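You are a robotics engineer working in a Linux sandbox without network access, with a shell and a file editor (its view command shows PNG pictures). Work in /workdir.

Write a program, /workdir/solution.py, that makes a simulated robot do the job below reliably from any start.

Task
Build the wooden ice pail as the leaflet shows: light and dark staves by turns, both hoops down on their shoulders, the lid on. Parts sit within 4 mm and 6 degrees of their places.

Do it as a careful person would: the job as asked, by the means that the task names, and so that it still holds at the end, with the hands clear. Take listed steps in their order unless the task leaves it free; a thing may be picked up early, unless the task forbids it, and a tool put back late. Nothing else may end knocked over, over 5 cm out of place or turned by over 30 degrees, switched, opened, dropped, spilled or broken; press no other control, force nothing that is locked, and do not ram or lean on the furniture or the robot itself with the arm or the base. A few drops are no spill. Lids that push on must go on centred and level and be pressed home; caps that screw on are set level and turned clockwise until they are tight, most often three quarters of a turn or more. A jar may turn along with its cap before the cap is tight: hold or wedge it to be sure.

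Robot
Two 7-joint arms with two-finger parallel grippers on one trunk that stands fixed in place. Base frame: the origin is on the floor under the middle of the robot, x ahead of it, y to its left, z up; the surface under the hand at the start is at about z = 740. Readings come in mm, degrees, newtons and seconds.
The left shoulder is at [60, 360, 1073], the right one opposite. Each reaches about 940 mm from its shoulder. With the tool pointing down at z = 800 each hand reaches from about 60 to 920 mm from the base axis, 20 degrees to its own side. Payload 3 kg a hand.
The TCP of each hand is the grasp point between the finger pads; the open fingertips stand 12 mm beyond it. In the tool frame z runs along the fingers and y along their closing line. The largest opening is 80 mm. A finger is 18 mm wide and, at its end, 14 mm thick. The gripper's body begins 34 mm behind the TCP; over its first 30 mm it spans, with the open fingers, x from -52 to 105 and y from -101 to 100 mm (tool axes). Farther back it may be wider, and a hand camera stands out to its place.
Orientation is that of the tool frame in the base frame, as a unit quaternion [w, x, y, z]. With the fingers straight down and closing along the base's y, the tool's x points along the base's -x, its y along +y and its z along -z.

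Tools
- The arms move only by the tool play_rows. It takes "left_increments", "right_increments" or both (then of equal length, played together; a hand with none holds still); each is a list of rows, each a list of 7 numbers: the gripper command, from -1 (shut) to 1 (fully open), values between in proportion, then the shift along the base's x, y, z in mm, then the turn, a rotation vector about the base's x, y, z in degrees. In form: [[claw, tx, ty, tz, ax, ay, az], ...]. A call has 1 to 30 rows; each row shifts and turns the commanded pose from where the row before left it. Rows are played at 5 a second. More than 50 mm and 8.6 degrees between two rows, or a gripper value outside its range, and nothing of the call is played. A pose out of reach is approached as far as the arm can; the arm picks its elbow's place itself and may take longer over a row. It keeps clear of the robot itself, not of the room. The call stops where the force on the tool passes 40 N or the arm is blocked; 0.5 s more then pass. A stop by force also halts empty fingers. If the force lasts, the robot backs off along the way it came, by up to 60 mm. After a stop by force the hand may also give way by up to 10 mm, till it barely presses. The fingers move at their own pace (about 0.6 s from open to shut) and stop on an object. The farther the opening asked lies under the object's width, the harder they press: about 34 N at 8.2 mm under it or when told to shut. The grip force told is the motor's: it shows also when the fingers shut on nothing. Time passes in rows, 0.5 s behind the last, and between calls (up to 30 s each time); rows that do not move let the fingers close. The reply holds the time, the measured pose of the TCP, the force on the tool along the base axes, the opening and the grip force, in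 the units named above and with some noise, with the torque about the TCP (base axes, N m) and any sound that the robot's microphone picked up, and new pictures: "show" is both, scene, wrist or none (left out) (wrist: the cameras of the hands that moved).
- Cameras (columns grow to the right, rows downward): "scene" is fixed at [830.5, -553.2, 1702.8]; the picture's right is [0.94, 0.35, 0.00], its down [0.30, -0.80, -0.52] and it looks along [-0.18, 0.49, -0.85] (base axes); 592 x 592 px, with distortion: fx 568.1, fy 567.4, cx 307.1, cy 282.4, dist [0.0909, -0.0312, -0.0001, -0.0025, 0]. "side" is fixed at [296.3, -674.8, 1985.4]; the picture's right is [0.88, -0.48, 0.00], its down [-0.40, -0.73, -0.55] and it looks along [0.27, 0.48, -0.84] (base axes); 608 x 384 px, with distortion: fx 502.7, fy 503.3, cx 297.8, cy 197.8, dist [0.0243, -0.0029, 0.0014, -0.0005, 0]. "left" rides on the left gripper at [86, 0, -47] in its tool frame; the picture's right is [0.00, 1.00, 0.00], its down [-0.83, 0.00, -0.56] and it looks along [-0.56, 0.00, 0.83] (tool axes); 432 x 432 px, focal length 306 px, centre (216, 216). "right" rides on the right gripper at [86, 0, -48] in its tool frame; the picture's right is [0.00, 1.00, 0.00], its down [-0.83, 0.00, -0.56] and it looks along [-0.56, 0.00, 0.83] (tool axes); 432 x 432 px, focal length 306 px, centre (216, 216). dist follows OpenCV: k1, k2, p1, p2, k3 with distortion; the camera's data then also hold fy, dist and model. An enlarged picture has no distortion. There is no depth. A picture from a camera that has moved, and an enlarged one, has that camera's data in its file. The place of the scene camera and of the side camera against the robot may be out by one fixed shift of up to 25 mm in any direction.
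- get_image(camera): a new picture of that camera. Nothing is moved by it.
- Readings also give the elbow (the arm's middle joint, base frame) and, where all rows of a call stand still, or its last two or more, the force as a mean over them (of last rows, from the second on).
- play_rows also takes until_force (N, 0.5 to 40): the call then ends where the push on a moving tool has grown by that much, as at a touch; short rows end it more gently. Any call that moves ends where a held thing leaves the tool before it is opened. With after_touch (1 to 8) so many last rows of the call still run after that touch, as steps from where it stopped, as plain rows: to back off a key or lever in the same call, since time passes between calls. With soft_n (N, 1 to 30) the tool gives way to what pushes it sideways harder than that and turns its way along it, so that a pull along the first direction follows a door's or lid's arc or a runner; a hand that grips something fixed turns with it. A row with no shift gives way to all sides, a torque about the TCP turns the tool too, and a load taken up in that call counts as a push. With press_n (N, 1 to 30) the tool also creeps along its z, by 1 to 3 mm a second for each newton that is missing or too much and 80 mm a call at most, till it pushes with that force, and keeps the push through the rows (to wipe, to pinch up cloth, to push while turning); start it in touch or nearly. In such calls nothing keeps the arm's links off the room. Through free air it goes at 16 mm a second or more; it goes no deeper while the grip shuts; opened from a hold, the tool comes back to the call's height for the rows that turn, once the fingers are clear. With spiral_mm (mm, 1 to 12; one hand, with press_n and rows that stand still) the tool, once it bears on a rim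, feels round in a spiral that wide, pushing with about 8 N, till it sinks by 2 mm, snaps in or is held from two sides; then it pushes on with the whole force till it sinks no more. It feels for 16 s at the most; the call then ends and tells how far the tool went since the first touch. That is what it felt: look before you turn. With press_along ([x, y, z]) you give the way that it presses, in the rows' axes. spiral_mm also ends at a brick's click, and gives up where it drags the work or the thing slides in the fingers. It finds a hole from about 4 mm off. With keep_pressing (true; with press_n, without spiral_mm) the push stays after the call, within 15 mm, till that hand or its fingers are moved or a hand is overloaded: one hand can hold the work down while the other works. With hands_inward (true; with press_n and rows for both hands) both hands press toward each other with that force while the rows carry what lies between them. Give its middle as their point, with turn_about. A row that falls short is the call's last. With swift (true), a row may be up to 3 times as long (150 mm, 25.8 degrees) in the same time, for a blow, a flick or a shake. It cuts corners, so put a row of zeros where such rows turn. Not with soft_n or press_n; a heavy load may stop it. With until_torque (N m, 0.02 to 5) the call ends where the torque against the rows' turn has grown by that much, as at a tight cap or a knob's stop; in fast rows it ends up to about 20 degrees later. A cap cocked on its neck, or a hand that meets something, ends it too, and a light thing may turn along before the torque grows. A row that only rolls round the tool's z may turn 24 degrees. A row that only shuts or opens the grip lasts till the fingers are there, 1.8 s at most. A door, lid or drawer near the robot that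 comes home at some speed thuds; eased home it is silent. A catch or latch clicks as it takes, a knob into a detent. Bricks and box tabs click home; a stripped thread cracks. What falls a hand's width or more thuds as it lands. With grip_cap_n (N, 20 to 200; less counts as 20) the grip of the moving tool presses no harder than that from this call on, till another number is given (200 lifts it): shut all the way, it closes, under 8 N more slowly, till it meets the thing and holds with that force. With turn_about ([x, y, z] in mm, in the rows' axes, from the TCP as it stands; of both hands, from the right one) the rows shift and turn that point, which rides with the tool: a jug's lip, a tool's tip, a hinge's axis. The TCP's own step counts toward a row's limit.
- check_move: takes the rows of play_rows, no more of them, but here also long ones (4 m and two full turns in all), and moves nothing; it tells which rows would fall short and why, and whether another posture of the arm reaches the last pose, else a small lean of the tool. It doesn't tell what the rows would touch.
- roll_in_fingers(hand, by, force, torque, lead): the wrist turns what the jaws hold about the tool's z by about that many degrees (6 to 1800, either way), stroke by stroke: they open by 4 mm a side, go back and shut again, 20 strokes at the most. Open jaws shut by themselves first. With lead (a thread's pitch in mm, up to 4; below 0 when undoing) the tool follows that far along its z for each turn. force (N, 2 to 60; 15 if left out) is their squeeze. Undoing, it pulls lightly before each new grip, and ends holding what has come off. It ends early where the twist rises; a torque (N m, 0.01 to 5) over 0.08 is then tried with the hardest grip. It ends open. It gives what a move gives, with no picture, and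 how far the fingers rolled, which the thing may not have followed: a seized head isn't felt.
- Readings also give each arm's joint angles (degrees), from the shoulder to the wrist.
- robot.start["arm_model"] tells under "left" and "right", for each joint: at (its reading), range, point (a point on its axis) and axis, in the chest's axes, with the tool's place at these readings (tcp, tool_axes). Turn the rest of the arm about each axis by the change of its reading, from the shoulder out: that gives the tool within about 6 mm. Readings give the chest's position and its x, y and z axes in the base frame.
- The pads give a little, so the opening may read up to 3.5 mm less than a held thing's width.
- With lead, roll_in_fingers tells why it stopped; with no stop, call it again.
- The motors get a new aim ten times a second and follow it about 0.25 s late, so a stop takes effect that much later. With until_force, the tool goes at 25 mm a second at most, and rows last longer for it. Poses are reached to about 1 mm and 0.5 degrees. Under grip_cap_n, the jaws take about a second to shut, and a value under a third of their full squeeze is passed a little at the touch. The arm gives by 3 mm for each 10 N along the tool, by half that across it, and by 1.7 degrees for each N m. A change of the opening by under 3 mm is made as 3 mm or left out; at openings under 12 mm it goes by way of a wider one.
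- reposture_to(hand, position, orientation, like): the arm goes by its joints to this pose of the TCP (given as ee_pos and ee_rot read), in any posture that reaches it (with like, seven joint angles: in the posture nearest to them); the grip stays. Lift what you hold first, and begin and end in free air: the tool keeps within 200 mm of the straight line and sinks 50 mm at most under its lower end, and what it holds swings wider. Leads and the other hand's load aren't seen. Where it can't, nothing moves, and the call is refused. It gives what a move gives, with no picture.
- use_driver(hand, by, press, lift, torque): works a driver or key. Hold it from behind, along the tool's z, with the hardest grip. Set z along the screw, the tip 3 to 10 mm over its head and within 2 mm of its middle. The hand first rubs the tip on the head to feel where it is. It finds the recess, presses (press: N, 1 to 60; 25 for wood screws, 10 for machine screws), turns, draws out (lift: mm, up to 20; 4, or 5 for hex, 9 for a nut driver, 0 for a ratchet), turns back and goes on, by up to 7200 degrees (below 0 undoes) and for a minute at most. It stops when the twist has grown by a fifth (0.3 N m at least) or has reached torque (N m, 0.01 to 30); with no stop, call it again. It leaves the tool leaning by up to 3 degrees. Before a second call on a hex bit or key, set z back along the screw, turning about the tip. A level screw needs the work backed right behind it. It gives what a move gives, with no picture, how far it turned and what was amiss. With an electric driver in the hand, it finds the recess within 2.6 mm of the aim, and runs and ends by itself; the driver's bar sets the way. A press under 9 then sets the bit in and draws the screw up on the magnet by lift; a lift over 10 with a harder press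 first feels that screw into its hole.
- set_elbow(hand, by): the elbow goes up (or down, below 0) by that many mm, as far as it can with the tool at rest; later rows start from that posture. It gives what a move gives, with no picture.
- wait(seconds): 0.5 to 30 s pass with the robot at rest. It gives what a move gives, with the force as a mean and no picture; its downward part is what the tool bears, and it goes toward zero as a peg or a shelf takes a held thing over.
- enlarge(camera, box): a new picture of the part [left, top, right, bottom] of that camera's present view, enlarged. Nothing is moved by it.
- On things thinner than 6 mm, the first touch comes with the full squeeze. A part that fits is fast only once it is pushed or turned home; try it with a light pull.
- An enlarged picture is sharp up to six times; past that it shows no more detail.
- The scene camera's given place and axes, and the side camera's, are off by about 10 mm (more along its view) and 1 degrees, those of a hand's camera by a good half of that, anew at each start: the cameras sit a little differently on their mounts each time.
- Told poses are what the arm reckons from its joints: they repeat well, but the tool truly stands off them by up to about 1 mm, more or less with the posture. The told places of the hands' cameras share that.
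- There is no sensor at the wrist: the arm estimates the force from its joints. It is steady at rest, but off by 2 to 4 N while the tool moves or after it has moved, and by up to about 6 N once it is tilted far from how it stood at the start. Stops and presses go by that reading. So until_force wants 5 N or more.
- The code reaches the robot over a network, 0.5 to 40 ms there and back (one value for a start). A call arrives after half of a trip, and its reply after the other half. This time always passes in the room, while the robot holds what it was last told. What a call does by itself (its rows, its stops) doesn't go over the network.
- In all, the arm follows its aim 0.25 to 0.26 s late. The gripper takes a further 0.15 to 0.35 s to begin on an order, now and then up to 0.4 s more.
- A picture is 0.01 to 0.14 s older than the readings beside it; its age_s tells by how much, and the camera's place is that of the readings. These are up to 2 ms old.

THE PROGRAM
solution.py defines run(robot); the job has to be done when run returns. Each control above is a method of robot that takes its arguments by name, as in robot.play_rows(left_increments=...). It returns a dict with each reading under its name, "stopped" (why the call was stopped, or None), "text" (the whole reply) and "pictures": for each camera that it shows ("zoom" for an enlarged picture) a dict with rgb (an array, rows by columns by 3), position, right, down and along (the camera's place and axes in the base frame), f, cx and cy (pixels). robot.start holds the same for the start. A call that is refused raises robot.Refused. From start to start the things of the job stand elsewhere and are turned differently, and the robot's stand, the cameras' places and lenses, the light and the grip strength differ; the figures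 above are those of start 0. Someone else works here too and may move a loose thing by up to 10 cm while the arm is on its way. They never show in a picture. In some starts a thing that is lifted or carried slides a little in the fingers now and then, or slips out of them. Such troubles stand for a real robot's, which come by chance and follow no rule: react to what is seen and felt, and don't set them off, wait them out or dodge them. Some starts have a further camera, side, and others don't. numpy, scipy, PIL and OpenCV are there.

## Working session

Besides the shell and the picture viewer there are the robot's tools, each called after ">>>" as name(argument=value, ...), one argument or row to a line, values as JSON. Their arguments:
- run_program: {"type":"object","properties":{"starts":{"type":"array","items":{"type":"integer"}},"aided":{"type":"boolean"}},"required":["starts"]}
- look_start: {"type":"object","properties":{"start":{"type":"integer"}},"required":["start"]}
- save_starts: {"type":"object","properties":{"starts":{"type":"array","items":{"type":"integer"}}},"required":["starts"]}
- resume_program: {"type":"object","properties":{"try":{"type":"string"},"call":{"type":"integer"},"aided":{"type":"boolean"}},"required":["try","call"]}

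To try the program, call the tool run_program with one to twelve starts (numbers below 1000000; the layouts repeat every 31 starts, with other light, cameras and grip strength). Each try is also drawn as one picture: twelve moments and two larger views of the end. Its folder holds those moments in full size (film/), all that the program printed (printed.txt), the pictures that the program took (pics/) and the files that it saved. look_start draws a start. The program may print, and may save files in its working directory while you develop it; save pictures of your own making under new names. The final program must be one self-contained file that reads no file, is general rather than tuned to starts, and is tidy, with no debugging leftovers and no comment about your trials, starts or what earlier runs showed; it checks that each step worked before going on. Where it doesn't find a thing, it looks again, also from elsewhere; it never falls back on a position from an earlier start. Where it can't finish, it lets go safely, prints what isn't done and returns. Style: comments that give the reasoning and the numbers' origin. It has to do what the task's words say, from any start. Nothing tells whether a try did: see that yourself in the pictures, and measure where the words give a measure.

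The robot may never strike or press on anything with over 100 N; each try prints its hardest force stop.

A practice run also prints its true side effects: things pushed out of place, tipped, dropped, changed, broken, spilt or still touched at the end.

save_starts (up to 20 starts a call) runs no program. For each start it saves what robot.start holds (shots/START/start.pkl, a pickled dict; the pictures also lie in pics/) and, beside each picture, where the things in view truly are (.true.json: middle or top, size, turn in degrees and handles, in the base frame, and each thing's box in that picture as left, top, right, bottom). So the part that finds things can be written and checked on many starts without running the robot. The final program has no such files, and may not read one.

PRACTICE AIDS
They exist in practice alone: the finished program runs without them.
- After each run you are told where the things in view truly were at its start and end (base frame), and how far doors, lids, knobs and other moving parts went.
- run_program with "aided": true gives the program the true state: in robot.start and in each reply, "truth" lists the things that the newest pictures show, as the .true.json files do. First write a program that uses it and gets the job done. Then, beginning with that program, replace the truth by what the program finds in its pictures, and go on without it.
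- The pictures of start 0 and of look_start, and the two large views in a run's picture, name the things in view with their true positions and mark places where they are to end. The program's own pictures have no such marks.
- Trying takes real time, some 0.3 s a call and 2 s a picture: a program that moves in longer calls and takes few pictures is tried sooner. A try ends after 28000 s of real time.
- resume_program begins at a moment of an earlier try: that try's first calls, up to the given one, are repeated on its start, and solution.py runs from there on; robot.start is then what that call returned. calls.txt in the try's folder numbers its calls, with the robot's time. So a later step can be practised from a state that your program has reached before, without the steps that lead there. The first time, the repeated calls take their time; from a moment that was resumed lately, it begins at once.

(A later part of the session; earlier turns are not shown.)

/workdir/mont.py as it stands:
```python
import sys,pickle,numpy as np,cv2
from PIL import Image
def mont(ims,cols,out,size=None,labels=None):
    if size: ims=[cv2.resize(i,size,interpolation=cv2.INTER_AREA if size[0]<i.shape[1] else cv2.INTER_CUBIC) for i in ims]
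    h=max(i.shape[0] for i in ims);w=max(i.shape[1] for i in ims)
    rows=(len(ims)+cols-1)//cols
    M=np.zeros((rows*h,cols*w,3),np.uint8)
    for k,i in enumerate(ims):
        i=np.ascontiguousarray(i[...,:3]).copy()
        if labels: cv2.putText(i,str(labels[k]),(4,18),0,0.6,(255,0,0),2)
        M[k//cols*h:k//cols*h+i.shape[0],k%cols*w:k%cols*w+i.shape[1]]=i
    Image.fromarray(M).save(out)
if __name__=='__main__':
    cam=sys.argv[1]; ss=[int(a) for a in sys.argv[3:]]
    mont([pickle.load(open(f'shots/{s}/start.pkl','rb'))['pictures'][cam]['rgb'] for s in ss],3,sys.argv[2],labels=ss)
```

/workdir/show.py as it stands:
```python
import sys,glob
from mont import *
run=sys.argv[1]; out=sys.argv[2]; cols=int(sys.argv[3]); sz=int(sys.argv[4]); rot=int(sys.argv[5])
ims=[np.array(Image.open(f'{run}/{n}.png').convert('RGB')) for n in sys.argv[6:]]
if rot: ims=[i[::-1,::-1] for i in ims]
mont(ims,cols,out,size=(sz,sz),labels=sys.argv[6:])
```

```bash
cd /workdir; R=$(ls -d runs/* | tail -1); cut -c1-200 $R/printed.txt
```

```text
left [ 400.  400. 1100.] [399.4, 399.4, 1099.0] ang 0.3 None 1.5 F [-0.1, -0.5, 0.2] w 80.0 0.1 q [-1.0, -39.0, -5.1, 150.5, -3.2, 68.3, -3.9]
right [726.6 -28.  921.5] [727.0, -27.8, 921.7] ang 0.1 None 4.2 F [-1.2, -1.3, -1.8] w 80.0 0.1 q [21.1, 44.8, 7.7, 74.0, -6.2, 61.6, 29.6]
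['stopped', 'text', '1.71 times; it has an f, cx and cy of its own', 'pictures']
right [ 7.367e+02 -1.000e-01  9.215e+02] [737.2, 0.7, 921.7] ang 0.1 None 6.9 F [-0.2, -0.9, 1.4] w 80.0 0.0 q [27.4, 50.2, 1.0, 64.2, -0.7, 65.6, 68.4]
right [736.7 -55.9 921.5] [736.8, -55.6, 922.2] ang 0.1 None 10.5 F [-1.2, 2.6, -0.2] w 80.0 0.1 q [14.5, 44.6, 13.7, 75.2, -11.0, 61.3, -10.4]
right [762.5 -70.8 921.5] [762.1, -70.8, 921.3] ang 0.2 None 13.0 F [-0.3, -0.3, 0.5] w 80.0 0.0 q [9.8, 49.7, 19.5, 67.8, -16.4, 65.1, -50.2]
right [791.7 -65.6 921.5] [791.7, -65.9, 921.6] ang 0.2 None 15.4 F [0.5, -0.5, 0.5] w 80.0 0.1 q [10.0, 59.8, 24.1, 50.6, -21.7, 73.2, -90.6]
right [769.  -33.6 899.5] [769.0, -34.1, 899.3] ang 0.3 None 18.0 F [0.5, -2.2, 1.3] w 80.0 0.1 q [21.1, 65.8, 14.3, 39.5, -21.3, 82.3, -48.3]
right [ 670.3  -28.  1004.2] [670.5, -28.5, 1004.0] ang 0.4 None 21.7 F [1.0, -0.7, -0.5] w 80.0 0.0 q [21.5, 29.5, 8.8, 87.1, -5.1, 63.8, 31.2]
right [679.  -28.  884.7] [678.7, -28.2, 884.2] ang 0.2 None 23.9 F [0.3, -0.8, 0.5] w 80.0 0.1 q [31.5, 33.1, -3.8, 107.3, -29.3, 19.8, 54.7]
right [ 600.  -28. 1000.] [599.6, -28.3, 999.1] ang 0.3 None 25.6 F [0.3, -0.1, 0.3] w 80.0 0.1 q [21.0, 18.7, 11.6, 104.8, -4.3, 56.8, 34.3]
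right [745. -28. 960.] [744.0, -28.5, 959.3] ang 0.2 None 27.7 F [-1.9, 0.3, -0.2] w 80.0 0.0 q [20.4, 46.4, 8.5, 65.8, -6.5, 68.2, 28.6]
right [ 790. -100.  960.] [789.1, -100.7, 959.6] ang 0.4 None 29.6 F [-1.3, 0.1, 0.0] w 80.0 0.0 q [16.2, 42.7, 5.8, 74.3, -9.2, 54.3, 24.8]
right [ 657.7 -193.   957.3] [656.9, -193.4, 957.0] ang 0.3 None 31.9 F [0.1, 0.2, 0.2] w 80.0 0.0 q [8.7, 19.5, 7.5, 110.1, -3.5, 50.6, 17.8]
right [ 786.9 -210.   920.8] [786.3, -210.3, 920.2] ang 0.3 None 34.1 F [0.5, -1.3, 0.7] w 80.0 0.1 q [7.8, 43.9, 5.5, 75.6, -4.6, 60.5, 13.9]
right [ 687.9 -245.2  957.3] [686.5, -245.2, 956.5] ang 0.2 None 37.1 F [-0.4, -0.1, -0.5] w 80.0 0.0 q [-4.7, 23.0, 16.6, 105.8, -8.3, 52.3, -44.4]
right [ 811.5 -252.5  920.8] [810.5, -252.5, 920.7] ang 0.3 None 39.2 F [-1.4, 0.2, 0.4] w 80.0 0.0 q [-0.7, 48.5, 13.5, 68.5, -11.4, 64.1, -46.7]
right [ 738.6 -249.7  957.3] [737.9, -249.8, 956.4] ang 0.3 None 42.0 F [0.3, 0.0, 1.2] w 80.0 0.0 q [-10.7, 32.7, 24.1, 92.4, -15.2, 57.9, -91.8]
right [ 852.8 -256.1  920.8] [852.5, -256.1, 920.0] ang 0.3 None 44.2 F [-0.2, -0.5, -0.4] w 80.0 0.0 q [-0.7, 63.7, 19.5, 42.3, -18.1, 75.8, -97.2]
right [ 770.8 -439.1  905.8] [769.9, -439.0, 905.4] ang 0.3 None 46.6 F [-0.1, -1.3, 0.7] w 80.0 0.1 q [-23.9, 41.6, 22.4, 85.4, -17.7, 56.2, -106.7]
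right [ 722.5 -430.6  905.8] [721.9, -429.7, 905.1] ang 0.3 None 49.6 F [-0.1, -0.8, 0.2] w 80.0 0.1 q [-17.1, 31.6, 12.6, 100.0, -8.9, 49.2, -50.6]
right [ 704.9 -393.   905.8] [704.2, -392.2, 905.5] ang 0.4 None 52.5 F [0.8, -1.1, 1.1] w 80.0 0.0 q [-7.1, 27.9, 4.6, 105.1, -3.2, 47.2, -1.0]
right [ 722.5 -355.4  905.8] [721.8, -355.0, 904.9] ang 0.2 None 55.3 F [-1.5, -1.5, 0.4] w 80.0 0.1 q [3.4, 30.6, -3.3, 100.7, 2.3, 49.0, 48.9]
right [ 596.7 -334.7  964. ] [596.0, -333.4, 963.3] ang 0.2 None 57.5 F [-0.4, -0.6, 1.7] w 80.0 0.1 q [7.5, 6.1, -4.7, 128.1, 0.7, 45.7, 62.3]
right [ 530.  -382.   944.5] [530.1, -380.9, 944.3] ang 0.2 None 60.6 F [0.4, 0.3, 0.9] w 80.0 0.0 q [6.0, -5.8, -8.9, 152.0, -0.7, 18.9, -2.2]
right [ 557.6 -448.4  944.5] [557.8, -447.1, 944.9] ang 0.1 None 63.2 F [-1.0, 1.3, 0.7] w 80.0 0.1 q [7.6, 1.1, -19.3, 140.2, 24.2, 32.6, -76.4]
right [ 624.  -436.7  964. ] [623.9, -435.6, 964.5] ang 0.4 None 65.8 F [-1.1, 1.4, 0.8] w 80.0 0.0 q [8.6, 11.3, -16.6, 121.4, 4.0, 47.7, -100.5]
right [ 681.6 -439.6  952.1] [681.3, -439.0, 952.1] ang 0.2 None 68.5 F [-0.6, 0.0, 0.6] w 80.0 0.0 q [-1.5, 25.1, -8.3, 100.6, 10.7, 63.0, -149.8]
right [ 624.  -564.7  921.6] [624.2, -563.8, 921.0] ang 0.2 None 71.3 F [1.0, 2.2, 0.6] w 80.0 0.1 q [-17.2, 29.3, -13.0, 101.1, 37.8, 74.0, -138.2]
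right [ 527.9 -548.5  905.3] [528.2, -547.3, 905.3] ang 0.3 None 73.5 F [1.3, 0.8, 0.0] w 80.0 0.1 q [-18.0, 11.9, -14.3, 132.6, 56.5, 54.4, -134.4]
right [ 624.  -436.7  964. ] [623.6, -435.8, 964.4] ang 0.4 None 76.3 F [0.0, -1.0, 0.4] w 80.0 0.0 q [2.5, 11.0, -10.4, 121.4, 2.2, 47.6, -99.2]
right [ 624. -382.  920.] [624.4, -381.0, 919.8] ang 0.4 None 78.1 F [-0.4, -0.1, 0.5] w 80.0 0.1 q [5.6, 14.7, -7.8, 123.7, 2.4, 41.6, -93.8]
right [ 560. -300. 1050.] [560.2, -299.6, 1050.0] ang 0.3 None 81.1 F [-0.4, -1.0, -0.6] w 80.0 0.1 q [13.4, -6.2, -6.3, 129.0, -1.1, 57.1, 7.7]
left [733.7 369.  924.3] [733.6, 369.7, 924.0] ang 0.1 None 84.2 F [-1.6, 0.9, 0.6] w 80.0 0.2 q [1.7, 30.8, -3.0, 97.3, 2.0, 52.0, -2.1]
left [755.2 322.8 924.3] [755.1, 323.3, 924.4] ang 0.1 None 87.0 F [-0.8, 1.2, 1.6] w 80.0 0.0 q [11.6, 35.1, -10.5, 90.7, 7.5, 54.9, 48.8]
left [755.2 415.2 924.3] [755.0, 415.4, 924.4] ang 0.2 None 91.0 F [-0.3, 0.5, 0.6] w 80.0 0.1 q [-9.1, 34.9, 5.5, 90.4, -3.8, 54.9, -52.2]
left [804.5 428.4 924.3] [804.5, 429.2, 924.0] ang 0.4 None 93.9 F [-1.9, -0.3, 1.2] w 80.0 0.0 q [-14.7, 45.9, 13.5, 72.6, -10.6, 62.8, -100.1]
left [790.4 205.9 985.6] [790.4, 206.2, 985.7] ang 0.4 None 96.5 F [-0.7, 0.9, 0.7] w 80.0 0.1 q [0.7, 42.6, 16.7, 69.7, -11.7, 69.4, -82.5]
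left [736.6 191.5 985.6] [736.6, 191.3, 985.1] ang 0.1 None 99.3 F [-1.3, 1.5, 0.0] w 80.0 0.1 q [6.1, 31.0, 9.7, 87.7, -5.7, 61.7, -32.7]
left [713.1 141.  985.6] [713.4, 141.8, 984.9] ang 0.2 None 102.2 F [-0.3, 1.5, 1.7] w 80.0 0.0 q [15.9, 29.1, 3.1, 90.5, -1.7, 60.3, 19.5]
left [728.5  98.6 985.6] [728.4, 99.0, 985.5] ang 0.1 None 104.6 F [-0.8, 0.9, 0.9] w 80.0 0.0 q [23.3, 34.8, -2.6, 81.1, 1.6, 64.2, 60.6]
left [698.5 -28.  962.8] [698.6, -27.4, 962.8] ang 0.1 None 107.0 F [-0.9, 0.5, 0.7] w 80.0 0.0 q [27.3, 42.6, 5.7, 71.5, -4.1, 66.0, 33.2]
left [715.2  18.  962.8] [715.1, 18.1, 962.8] ang 0.2 None 109.4 F [-1.7, 0.1, 0.8] w 80.0 0.0 q [19.3, 41.1, 11.7, 74.7, -8.4, 64.9, -8.1]
left [757.6  42.5 962.8] [757.2, 42.9, 962.9] ang 0.3 None 111.9 F [-0.6, 1.3, 0.6] w 80.0 0.0 q [14.1, 49.0, 17.1, 62.1, -13.4, 70.8, -49.7]
left [ 600.  300. 1050.] [600.1, 300.1, 1049.8] ang 0.4 None 114.7 F [-1.0, 0.5, 0.6] w 80.0 0.2 q [1.3, 0.5, 4.9, 121.1, 0.3, 58.5, 6.3]
73.13677477836609
```

```bash
cd /workdir; R=runs/005_start0; python3 show.py $R v/a.png 4 432 1 foot_a0 foot_a2 foot_b0 foot_b2 foot_b3 foot_b4 foot_c0 foot_c1 foot_c2 fing_l fing_r footL_0 ;  python3 show.py $R v/b.png 4 432 1 stave_0 stave_1 stave_2 stave_3 stave_4 stave_5 stave_6 stave_7 black_0 black_3 liner_0 brass_1
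```

```text
(no output)
```

View /workdir/v/a.png

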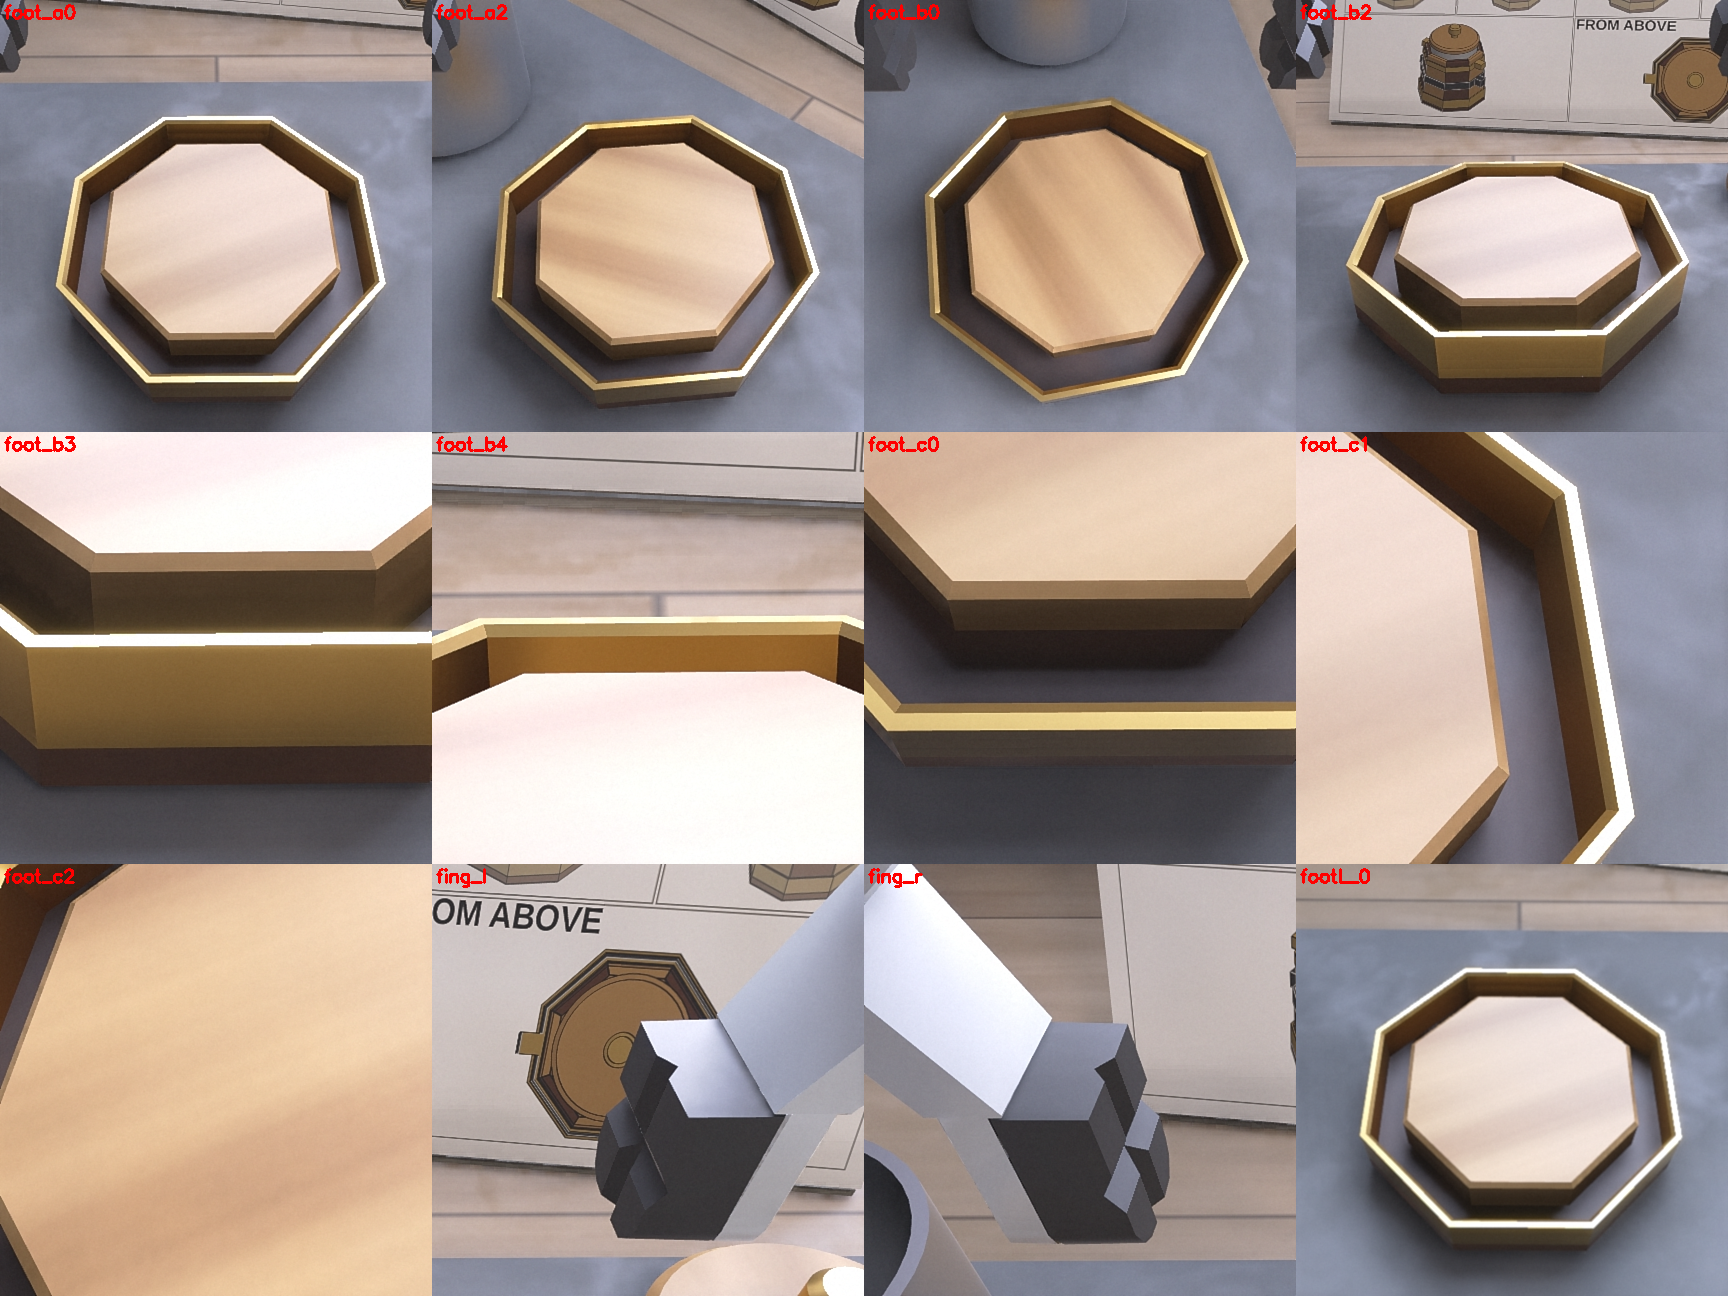

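View /workdir/v/b.png

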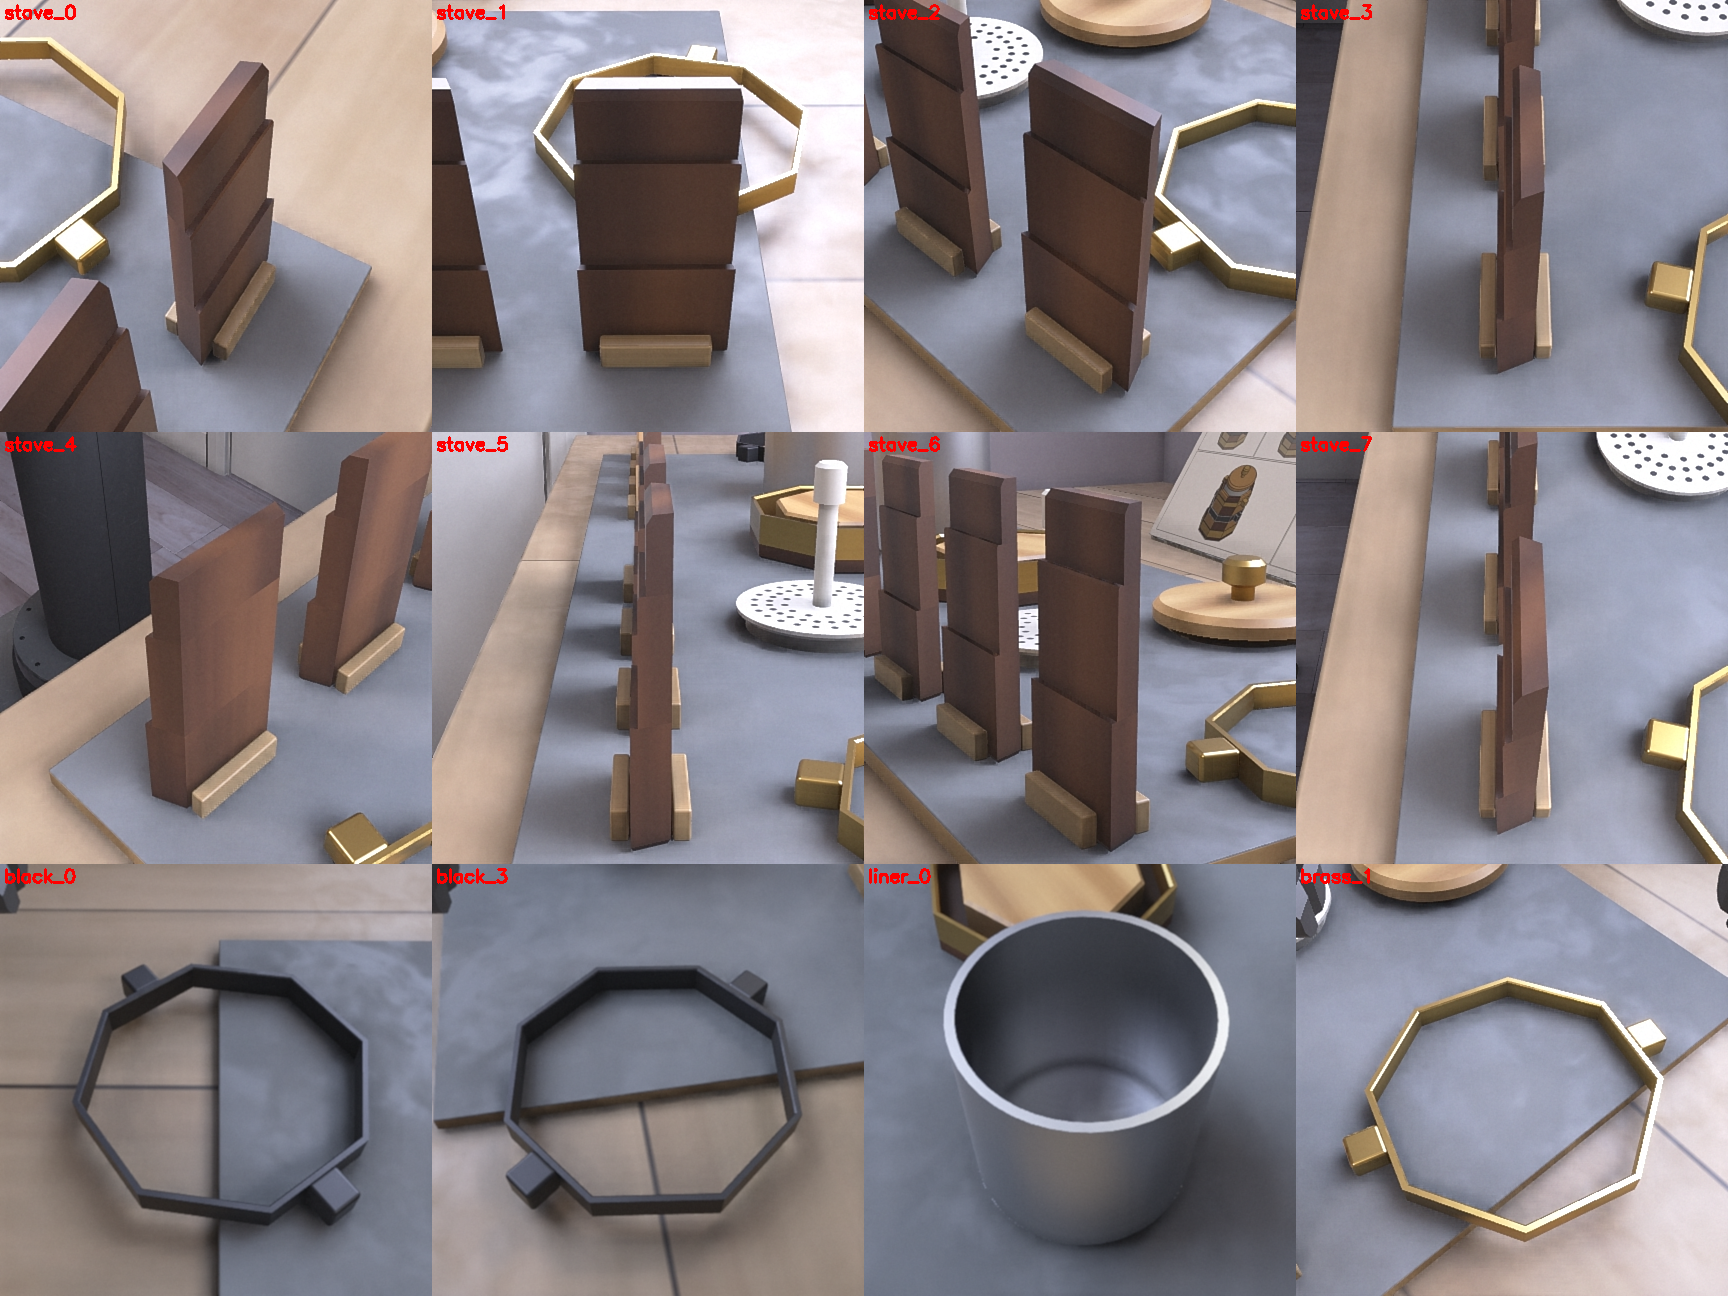

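```bash
cd /workdir/dev && cat > vis0.py <<'E'
import numpy as np, cv2, pickle
from scipy.spatial import ConvexHull
from scipy.spatial.transform import Rotation as Ro
T8=np.tan(np.pi/8)
def pose(p=(0,0,0),R=None):
    T=np.eye(4); T[:3,3]=p
    if R is not None: T[:3,:3]=R
    return T
def rot(axis,deg): return Ro.from_euler(axis,deg,degrees=True).as_matrix()
inv=np.linalg.inv
def app(T,X): return np.asarray(X)@T[:3,:3].T+T[:3,3]
def exp6(d): return pose(d[:3],Ro.from_rotvec(d[3:],degrees=True).as_matrix())
def log6(T): return np.r_[T[:3,3],Ro.from_matrix(T[:3,:3]).as_rotvec(degrees=True)]
a=np.radians(34.22)
MOUNT=pose([85.9,0,-47.7],np.array([[0,1,0],[-np.cos(a),0,-np.sin(a)],[-np.sin(a),0,np.cos(a)]]).T)
def ring(a,z,n=8):
    t=(np.arange(n)-.5)*2*np.pi/n; r=a/np.cos(np.pi/n)
    return np.c_[r*np.cos(t),r*np.sin(t),np.full(n,float(z))]
def circ(r,z,n=48):
    t=np.arange(n)*2*np.pi/n
    return np.c_[r*np.cos(t),r*np.sin(t),np.full(n,float(z))]
class Shape:
    def __init__(s): s.P=[];s.D=[];s.V=[];s.C=[];s.L=[]
    def line(s,a,b,n,lab=''):
        a=np.array(a,float);b=np.array(b,float)
        t=np.linspace(.12,.88,n)[:,None] if n>1 else np.array([[.5]])
        s.P+=list(a+t*(b-a)); s.D+=[(b-a)/np.linalg.norm(b-a)]*n; s.L+=[lab]*n
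    def loop(s,V,n,lab=''):
        for a,b in zip(V,np.roll(V,-1,0)): s.line(a,b,n,lab)
    def circle(s,r,z,n,lab=''):
        V=circ(r,z,n); s.P+=list(V); s.D+=list(np.c_[-V[:,1],V[:,0],0*V[:,0]]/r); s.L+=[lab]*n
    def solid(s,*V): s.V.append(np.vstack(V))
    def done(s,hull=True):
        s.P=np.array(s.P);s.D=np.array(s.D);s.L=np.array(s.L)
        if hull: s.H=[np.unique(np.round(ConvexHull(V).equations,5),axis=0) for V in s.V]
        return s
def hidden(H,eye,X,eps=.12):
    d=eye-X; out=np.zeros(len(X),bool)
    for h in H:
        a=X@h[:,:3].T+h[:,3]+eps; b=d@h[:,:3].T
        with np.errstate(divide='ignore',invalid='ignore'): t=-a/b
        lo=np.where(b<0,t,0).max(1); hi=np.where(b>0,t,1).min(1)
        out|=lo<hi
    return out
def foot(d,hull=True):
    s=Shape()
    s.loop(ring(d['ao'],30),8,'rim_o'); s.loop(ring(d['at'],30),8,'rim_i'); s.loop(ring(d['aw'],d['zw']),8,'wall')
    s.loop(ring(d['ap'],d['zp']),7,'plat'); s.loop(ring(d['ai'],d['zi']),7,'plat_c')
    s.loop(ring(d['ao'],d['zb']),6,'band');s.loop(ring(d['ao'],d['z0']),6,'bottom'); s.loop(ring(d['ai'],d['zg']),5,'gi'); s.loop(ring(d['aw'],d['zg']),5,'go')
    s.solid(ring(d['ao'],0),ring(d['ao'],d['zb'])); s.solid(ring(d['ai'],0),ring(d['ai'],d['zi']),ring(d['ap'],d['zp']))
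    for k in range(8):
        i=[k,(k+1)%8]; s.solid(*[ring(a,z)[i] for a,z in((d['ao'],0),(d['ao'],30),(d['at'],30),(d['aw'],d['zw']),(d['aw'],0))])
    return s.done(hull)
def stave(d,hull=True):
    s=Shape()
    def sec(t,z,t0=0): return np.array([[t0,-d['w']-t0*T8,z],[t,-d['w']-t*T8,z],[t,d['w']+t*T8,z],[t0,d['w']+t0*T8,z]])
    lv=[(d['t1'],d['z0'],d['h1']),(d['t2'],d['h1'],d['h2']),(d['t3'],d['h2'],d['h3'])]
    for j,(t,z0,z1) in enumerate(lv):
        A,B=sec(t,z0),sec(t,z1); s.solid(A,B)
        for k in range(4): s.line(A[k],B[k],8,'v%d%d'%(j,k))
        s.line(B[1],B[2],10,'step%d'%j); s.line(A[1],A[2],10,'root%d'%j)
    A=sec(d['t1'],d['z0']); s.line(A[0],A[1],3,'b'); s.line(A[2],A[3],3,'b'); s.line(A[0],A[3],8,'b')
    A,B=sec(d['t3'],d['h3']),sec(d['t4'],110); s.solid(A,B)
    s.line(B[0],B[3],10,'ti');s.line(B[1],B[2],10,'to');s.line(B[0],B[1],2,'ts');s.line(B[2],B[3],2,'ts')
    return s.done(hull)
def hoop(d,hull=True):
    s=Shape(); h=d['h']
    s.loop(ring(d['ao'],h),8,'to');s.loop(ring(d['ai'],h),8,'ti');s.loop(ring(d['ao'],d['z0']),8,'bo');s.loop(ring(d['ai'],d['z1']),8,'bi')
    for k in range(8):
        i=[k,(k+1)%8]; s.solid(*[ring(a,z)[i] for a in(d['ao'],d['ai']) for z in (0,h)])
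    for g in(1,-1):
        q=lambda z:np.array([[g*d['ao'],-d['lw'],z],[g*d['ll'],-d['lw'],z],[g*d['ll'],d['lw'],z],[g*d['ao'],d['lw'],z]])
        A,B=q(d['l0']),q(d['l1']); s.solid(A,B)
        for k in range(3): s.line(A[k],A[k+1],3,'lb'); s.line(B[k],B[k+1],3,'lt')
        for k in(1,2): s.line(A[k],B[k],2,'lv')
    return s.done(hull)
def lathe(prof,solids,hull=True):
    s=Shape()
    for k,(r,z) in enumerate(prof): s.circle(r,z,int(48 if r>20 else 24),'c%d'%k)
    for g in solids: s.solid(*[circ(*prof[k],64) for k in g])
    return s.done(hull)
class View:
    def __init__(s,p):
        s.name=p.get('name'); s.hand=p.get('hand'); s.rgb=p['rgb']; s.f=p['f']; s.c=np.array([p['cx'],p['cy']])-.5
        R=Ro.from_matrix(np.array([p['right'],p['down'],p['along']]).T).as_matrix()
        s.tool=pose(p['position'],R)@inv(MOUNT)
        s.img=cv2.GaussianBlur(np.sqrt(p['rgb'].astype(np.float32)+10),(0,0),.7)
    def px(s,Xc): return s.f*Xc[:,:2]/Xc[:,2:]+s.c
    def normals(s,Xc,Dc):
        t=Dc[:,:2]-Xc[:,:2]/Xc[:,2:]*Dc[:,2:]; l=np.linalg.norm(t,axis=1,keepdims=True)+1e-9
        return np.c_[-t[:,1],t[:,0]]/l
    def edges(s,u,n,R,sig):
        o=np.arange(-R-1,R+1.01,.5); t=np.c_[n[:,1],-n[:,0]]
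        prof=0
        for k in(-2,-1,0,1,2):
            g=(u[:,None]+o[None,:,None]*n[:,None]+k*t[:,None]).astype(np.float32)
            prof=prof+cv2.remap(s.img,g[...,0],g[...,1],cv2.INTER_CUBIC,borderMode=cv2.BORDER_REPLICATE)/5
        m=np.linalg.norm(prof[:,2:]-prof[:,:-2],axis=2); o=o[2:-2]
        a,b,c=m[:,:-2],m[:,1:-1],m[:,2:]
        pk=(b>a)&(b>=c)&(b>.12)
        sc=pk*np.sqrt(b)*np.exp(-.5*(o/sig)**2); i=sc.argmax(1); r=np.arange(len(i))
        a,b,c=a[r,i],b[r,i],c[r,i]
        return o[i]+.25*(a-c)/np.minimum(a-2*b+c,-1e-6), b*pk[r,i]
def overlay(v,Tc,items,scale=2):
    im=cv2.resize(v.rgb,None,fx=scale,fy=scale,interpolation=cv2.INTER_CUBIC)
    for sh,T in items:
        M=inv(Tc)@T; vis=~hidden(sh.H,inv(M)[:3,3],sh.P); X=app(M,sh.P[vis])
        for u in v.px(X): cv2.circle(im,tuple(int(x) for x in ((u+.5)*scale-.5)*8),8,(0,255,0),-1,cv2.LINE_AA,3)
    return im
E
cat > fitdim.py <<'E'
import sys; sys.path.insert(0,'/workdir')
from vis0 import *
from scipy.optimize import least_squares
from mont import mont
np.set_printoptions(precision=2,suppress=True,linewidth=200)
def load(run): return {p['name']:View(p) for p in pickle.load(open(f'/workdir/runs/{run}/log.pkl','rb'))}
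def fit(views,build,dims,free,T,mount,msig,bsig=(20,20,20,.01,.01,5),vsig=(.5,.5,.5,.08,.08,.08),sched=((12,8),(8,5),(5,3),(3,2),(3,1.5),(2,1),(2,1)),E=None,only=None,dsig=3):
    dims=dict(dims); d0=dict(dims); nv=len(views); nf=len(free)
    x=np.zeros(nf+12+6*nv)
    if E is not None: x[nf+12:]=E.ravel()
    def unpack(x):
        d=dict(d0)
        for k,n in enumerate(free): d[n]=d0[n]+x[k]
        Tb=T@exp6(x[nf:nf+6]); M=mount@exp6(x[nf+6:nf+12])
        return d,Tb,M,[v.tool@exp6(x[nf+12+6*i:nf+18+6*i])@M for i,v in enumerate(views)]
    for R,sig in sched:
        d,Tb,M,C=unpack(x); sh=build(d); obs=[]
        for v,Tc in zip(views,C):
            A=inv(Tc)@Tb; X=app(A,sh.P); u=v.px(X)
            ok=~hidden(sh.H,inv(A)[:3,3],sh.P)&(u>4).all(1)&(u<427).all(1)
            if only: ok&=np.isin(sh.L,only)
            i=np.nonzero(ok)[0]; n=v.normals(X[i],sh.D[i]@A[:3,:3].T)
            o,st=v.edges(u[i],n,R,sig); k=st>0
            obs.append((i[k],n[k],u[i[k]]+o[k,None]*n[k],np.minimum(1,st[k]/.6)))
        def res(x,split=False):
            d,Tb,M,C=unpack(x); P=build(d,False).P; r=[]
            for v,Tc,(i,n,m,w) in zip(views,C,obs): r.append(((v.px(app(inv(Tc)@Tb,P[i]))-m)*n).sum(1))
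            if split: return r
            r=np.concatenate(r); w=np.concatenate([o[3] for o in obs]); c=sig*.4
            r=np.sign(r)*c*np.sqrt(np.log1p((r/c)**2))*w/.7
            return np.r_[r,x[:nf]/dsig,x[nf:nf+6]/bsig,x[nf+6:nf+12]/msig,(x[nf+12:].reshape(-1,6)/vsig).ravel()]
        x=least_squares(res,x,max_nfev=6,x_scale='jac').x
    d,Tb,M,C=unpack(x); r=res(x,True); sh=build(d)
    print({k:round(float(v),2) for k,v in d.items()}); print('pose',log6(Tb),'mount',log6(inv(MOUNT)@M),M[:3,3])
    L=np.concatenate([sh.L[o[0]] for o in obs]); ra=np.concatenate(r)
    print(' '.join(f'{l}:{np.median(abs(ra[L==l])):.2f}({(L==l).sum()})' for l in np.unique(L)))
    E=x[nf+12:].reshape(-1,6)
    return d,Tb,M,C,E
if __name__=='__main__':
    V=load('005_start0')
    d=dict(ao=69,at=67,aw=65.5,zw=27.5,ap=49.7,zp=28,ai=51.2,zi=26,zb=8,z0=0,zg=8)
    vs=[V[k] for k in V if k.startswith('foot_') and k[5] in 'ab' and k not in('foot_b3','foot_b4')]
    d1,T,M,C,E=fit(vs,foot,d,[],pose([770,-28,749]),MOUNT,np.array([6,6,6,.6,.6,.6]),sched=((16,12),(12,8),(12,8),(8,5),(5,3),(3,2)),only=['rim_o','plat'])
    d,T,M,C,E=fit(vs,foot,d,list(d),T,M,np.array([6,6,6,.6,.6,.6]),sched=((4,2),(3,2),(3,1.5),(2,1),(2,1)),E=E)
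    print(E)
    vs+=[V[k] for k in('foot_b3','foot_b4','foot_c0','foot_c1')]
    d,T,M,C,E=fit(vs,foot,d,list(d),T,M,np.array([6,6,6,.6,.6,.6]),sched=((8,4),(4,2),(3,2),(3,1.5),(2,1),(2,1)),E=np.r_[E,np.zeros((4,6))])
    pickle.dump((d,T,M),open('foot.pkl','wb'))
    mont([overlay(vs[i],C[i],[(foot(d),T)]) for i in (0,5,7,10)],2,'/workdir/v/a.png')
E
time python3 fitdim.py
```

```text
{'ao': 69.0, 'at': 67.0, 'aw': 65.5, 'zw': 27.5, 'ap': 49.7, 'zp': 28.0, 'ai': 51.2, 'zi': 26.0, 'zb': 8.0, 'z0': 0.0, 'zg': 8.0}
pose [769.12 -28.33 752.83  -0.    -0.    -0.26] mount [ 2.41  4.34 -9.79 -0.59 -0.08  0.64] [ 87.82   2.41 -58.24]
plat:0.98(417) rim_o:0.45(512)
{'ao': 69.17, 'at': 66.82, 'aw': 65.35, 'zw': 28.3, 'ap': 49.76, 'zp': 30.27, 'ai': 51.74, 'zi': 28.01, 'zb': 10.25, 'z0': 2.29, 'zg': 8.0}
pose [770.39 -28.75 749.23  -0.    -0.    -0.05] mount [ 2.92  5.7  -6.24 -0.04 -0.26  0.3 ] [ 84.7    2.92 -56.07]
band:0.12(121) bottom:0.12(126) plat:0.20(445) plat_c:0.08(427) rim_i:0.26(508) rim_o:0.14(512) wall:0.08(503)
[[ 0.05 -0.1  -0.12 -0.    0.01  0.01]
 [-0.04  0.01  0.02 -0.01  0.02 -0.01]
 [-0.04 -0.07  0.05 -0.01 -0.02  0.01]
 [-0.02  0.07 -0.02  0.02  0.02 -0.  ]
 [-0.09 -0.02  0.13  0.01 -0.    0.  ]
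 [ 0.11 -0.04  0.06  0.   -0.02  0.01]
 [-0.02  0.02 -0.12 -0.    0.01 -0.01]
 [ 0.01  0.13  0.01 -0.   -0.   -0.01]]
{'ao': 69.16, 'at': 66.84, 'aw': 65.37, 'zw': 28.28, 'ap': 49.73, 'zp': 30.1, 'ai': 51.73, 'zi': 28.01, 'zb': 10.13, 'z0': 2.13, 'zg': 8.0}
pose [770.41 -28.75 749.13  -0.    -0.    -0.03] mount [ 2.84  5.62 -6.13 -0.04 -0.24  0.28] [ 84.7    2.84 -55.93]
band:0.12(134) bottom:0.15(140) plat:0.15(493) plat_c:0.09(463) rim_i:0.25(546) rim_o:0.13(548) wall:0.10(534)
real	0m25.452s
user	0m35.039s
sys	0m0.276s
```

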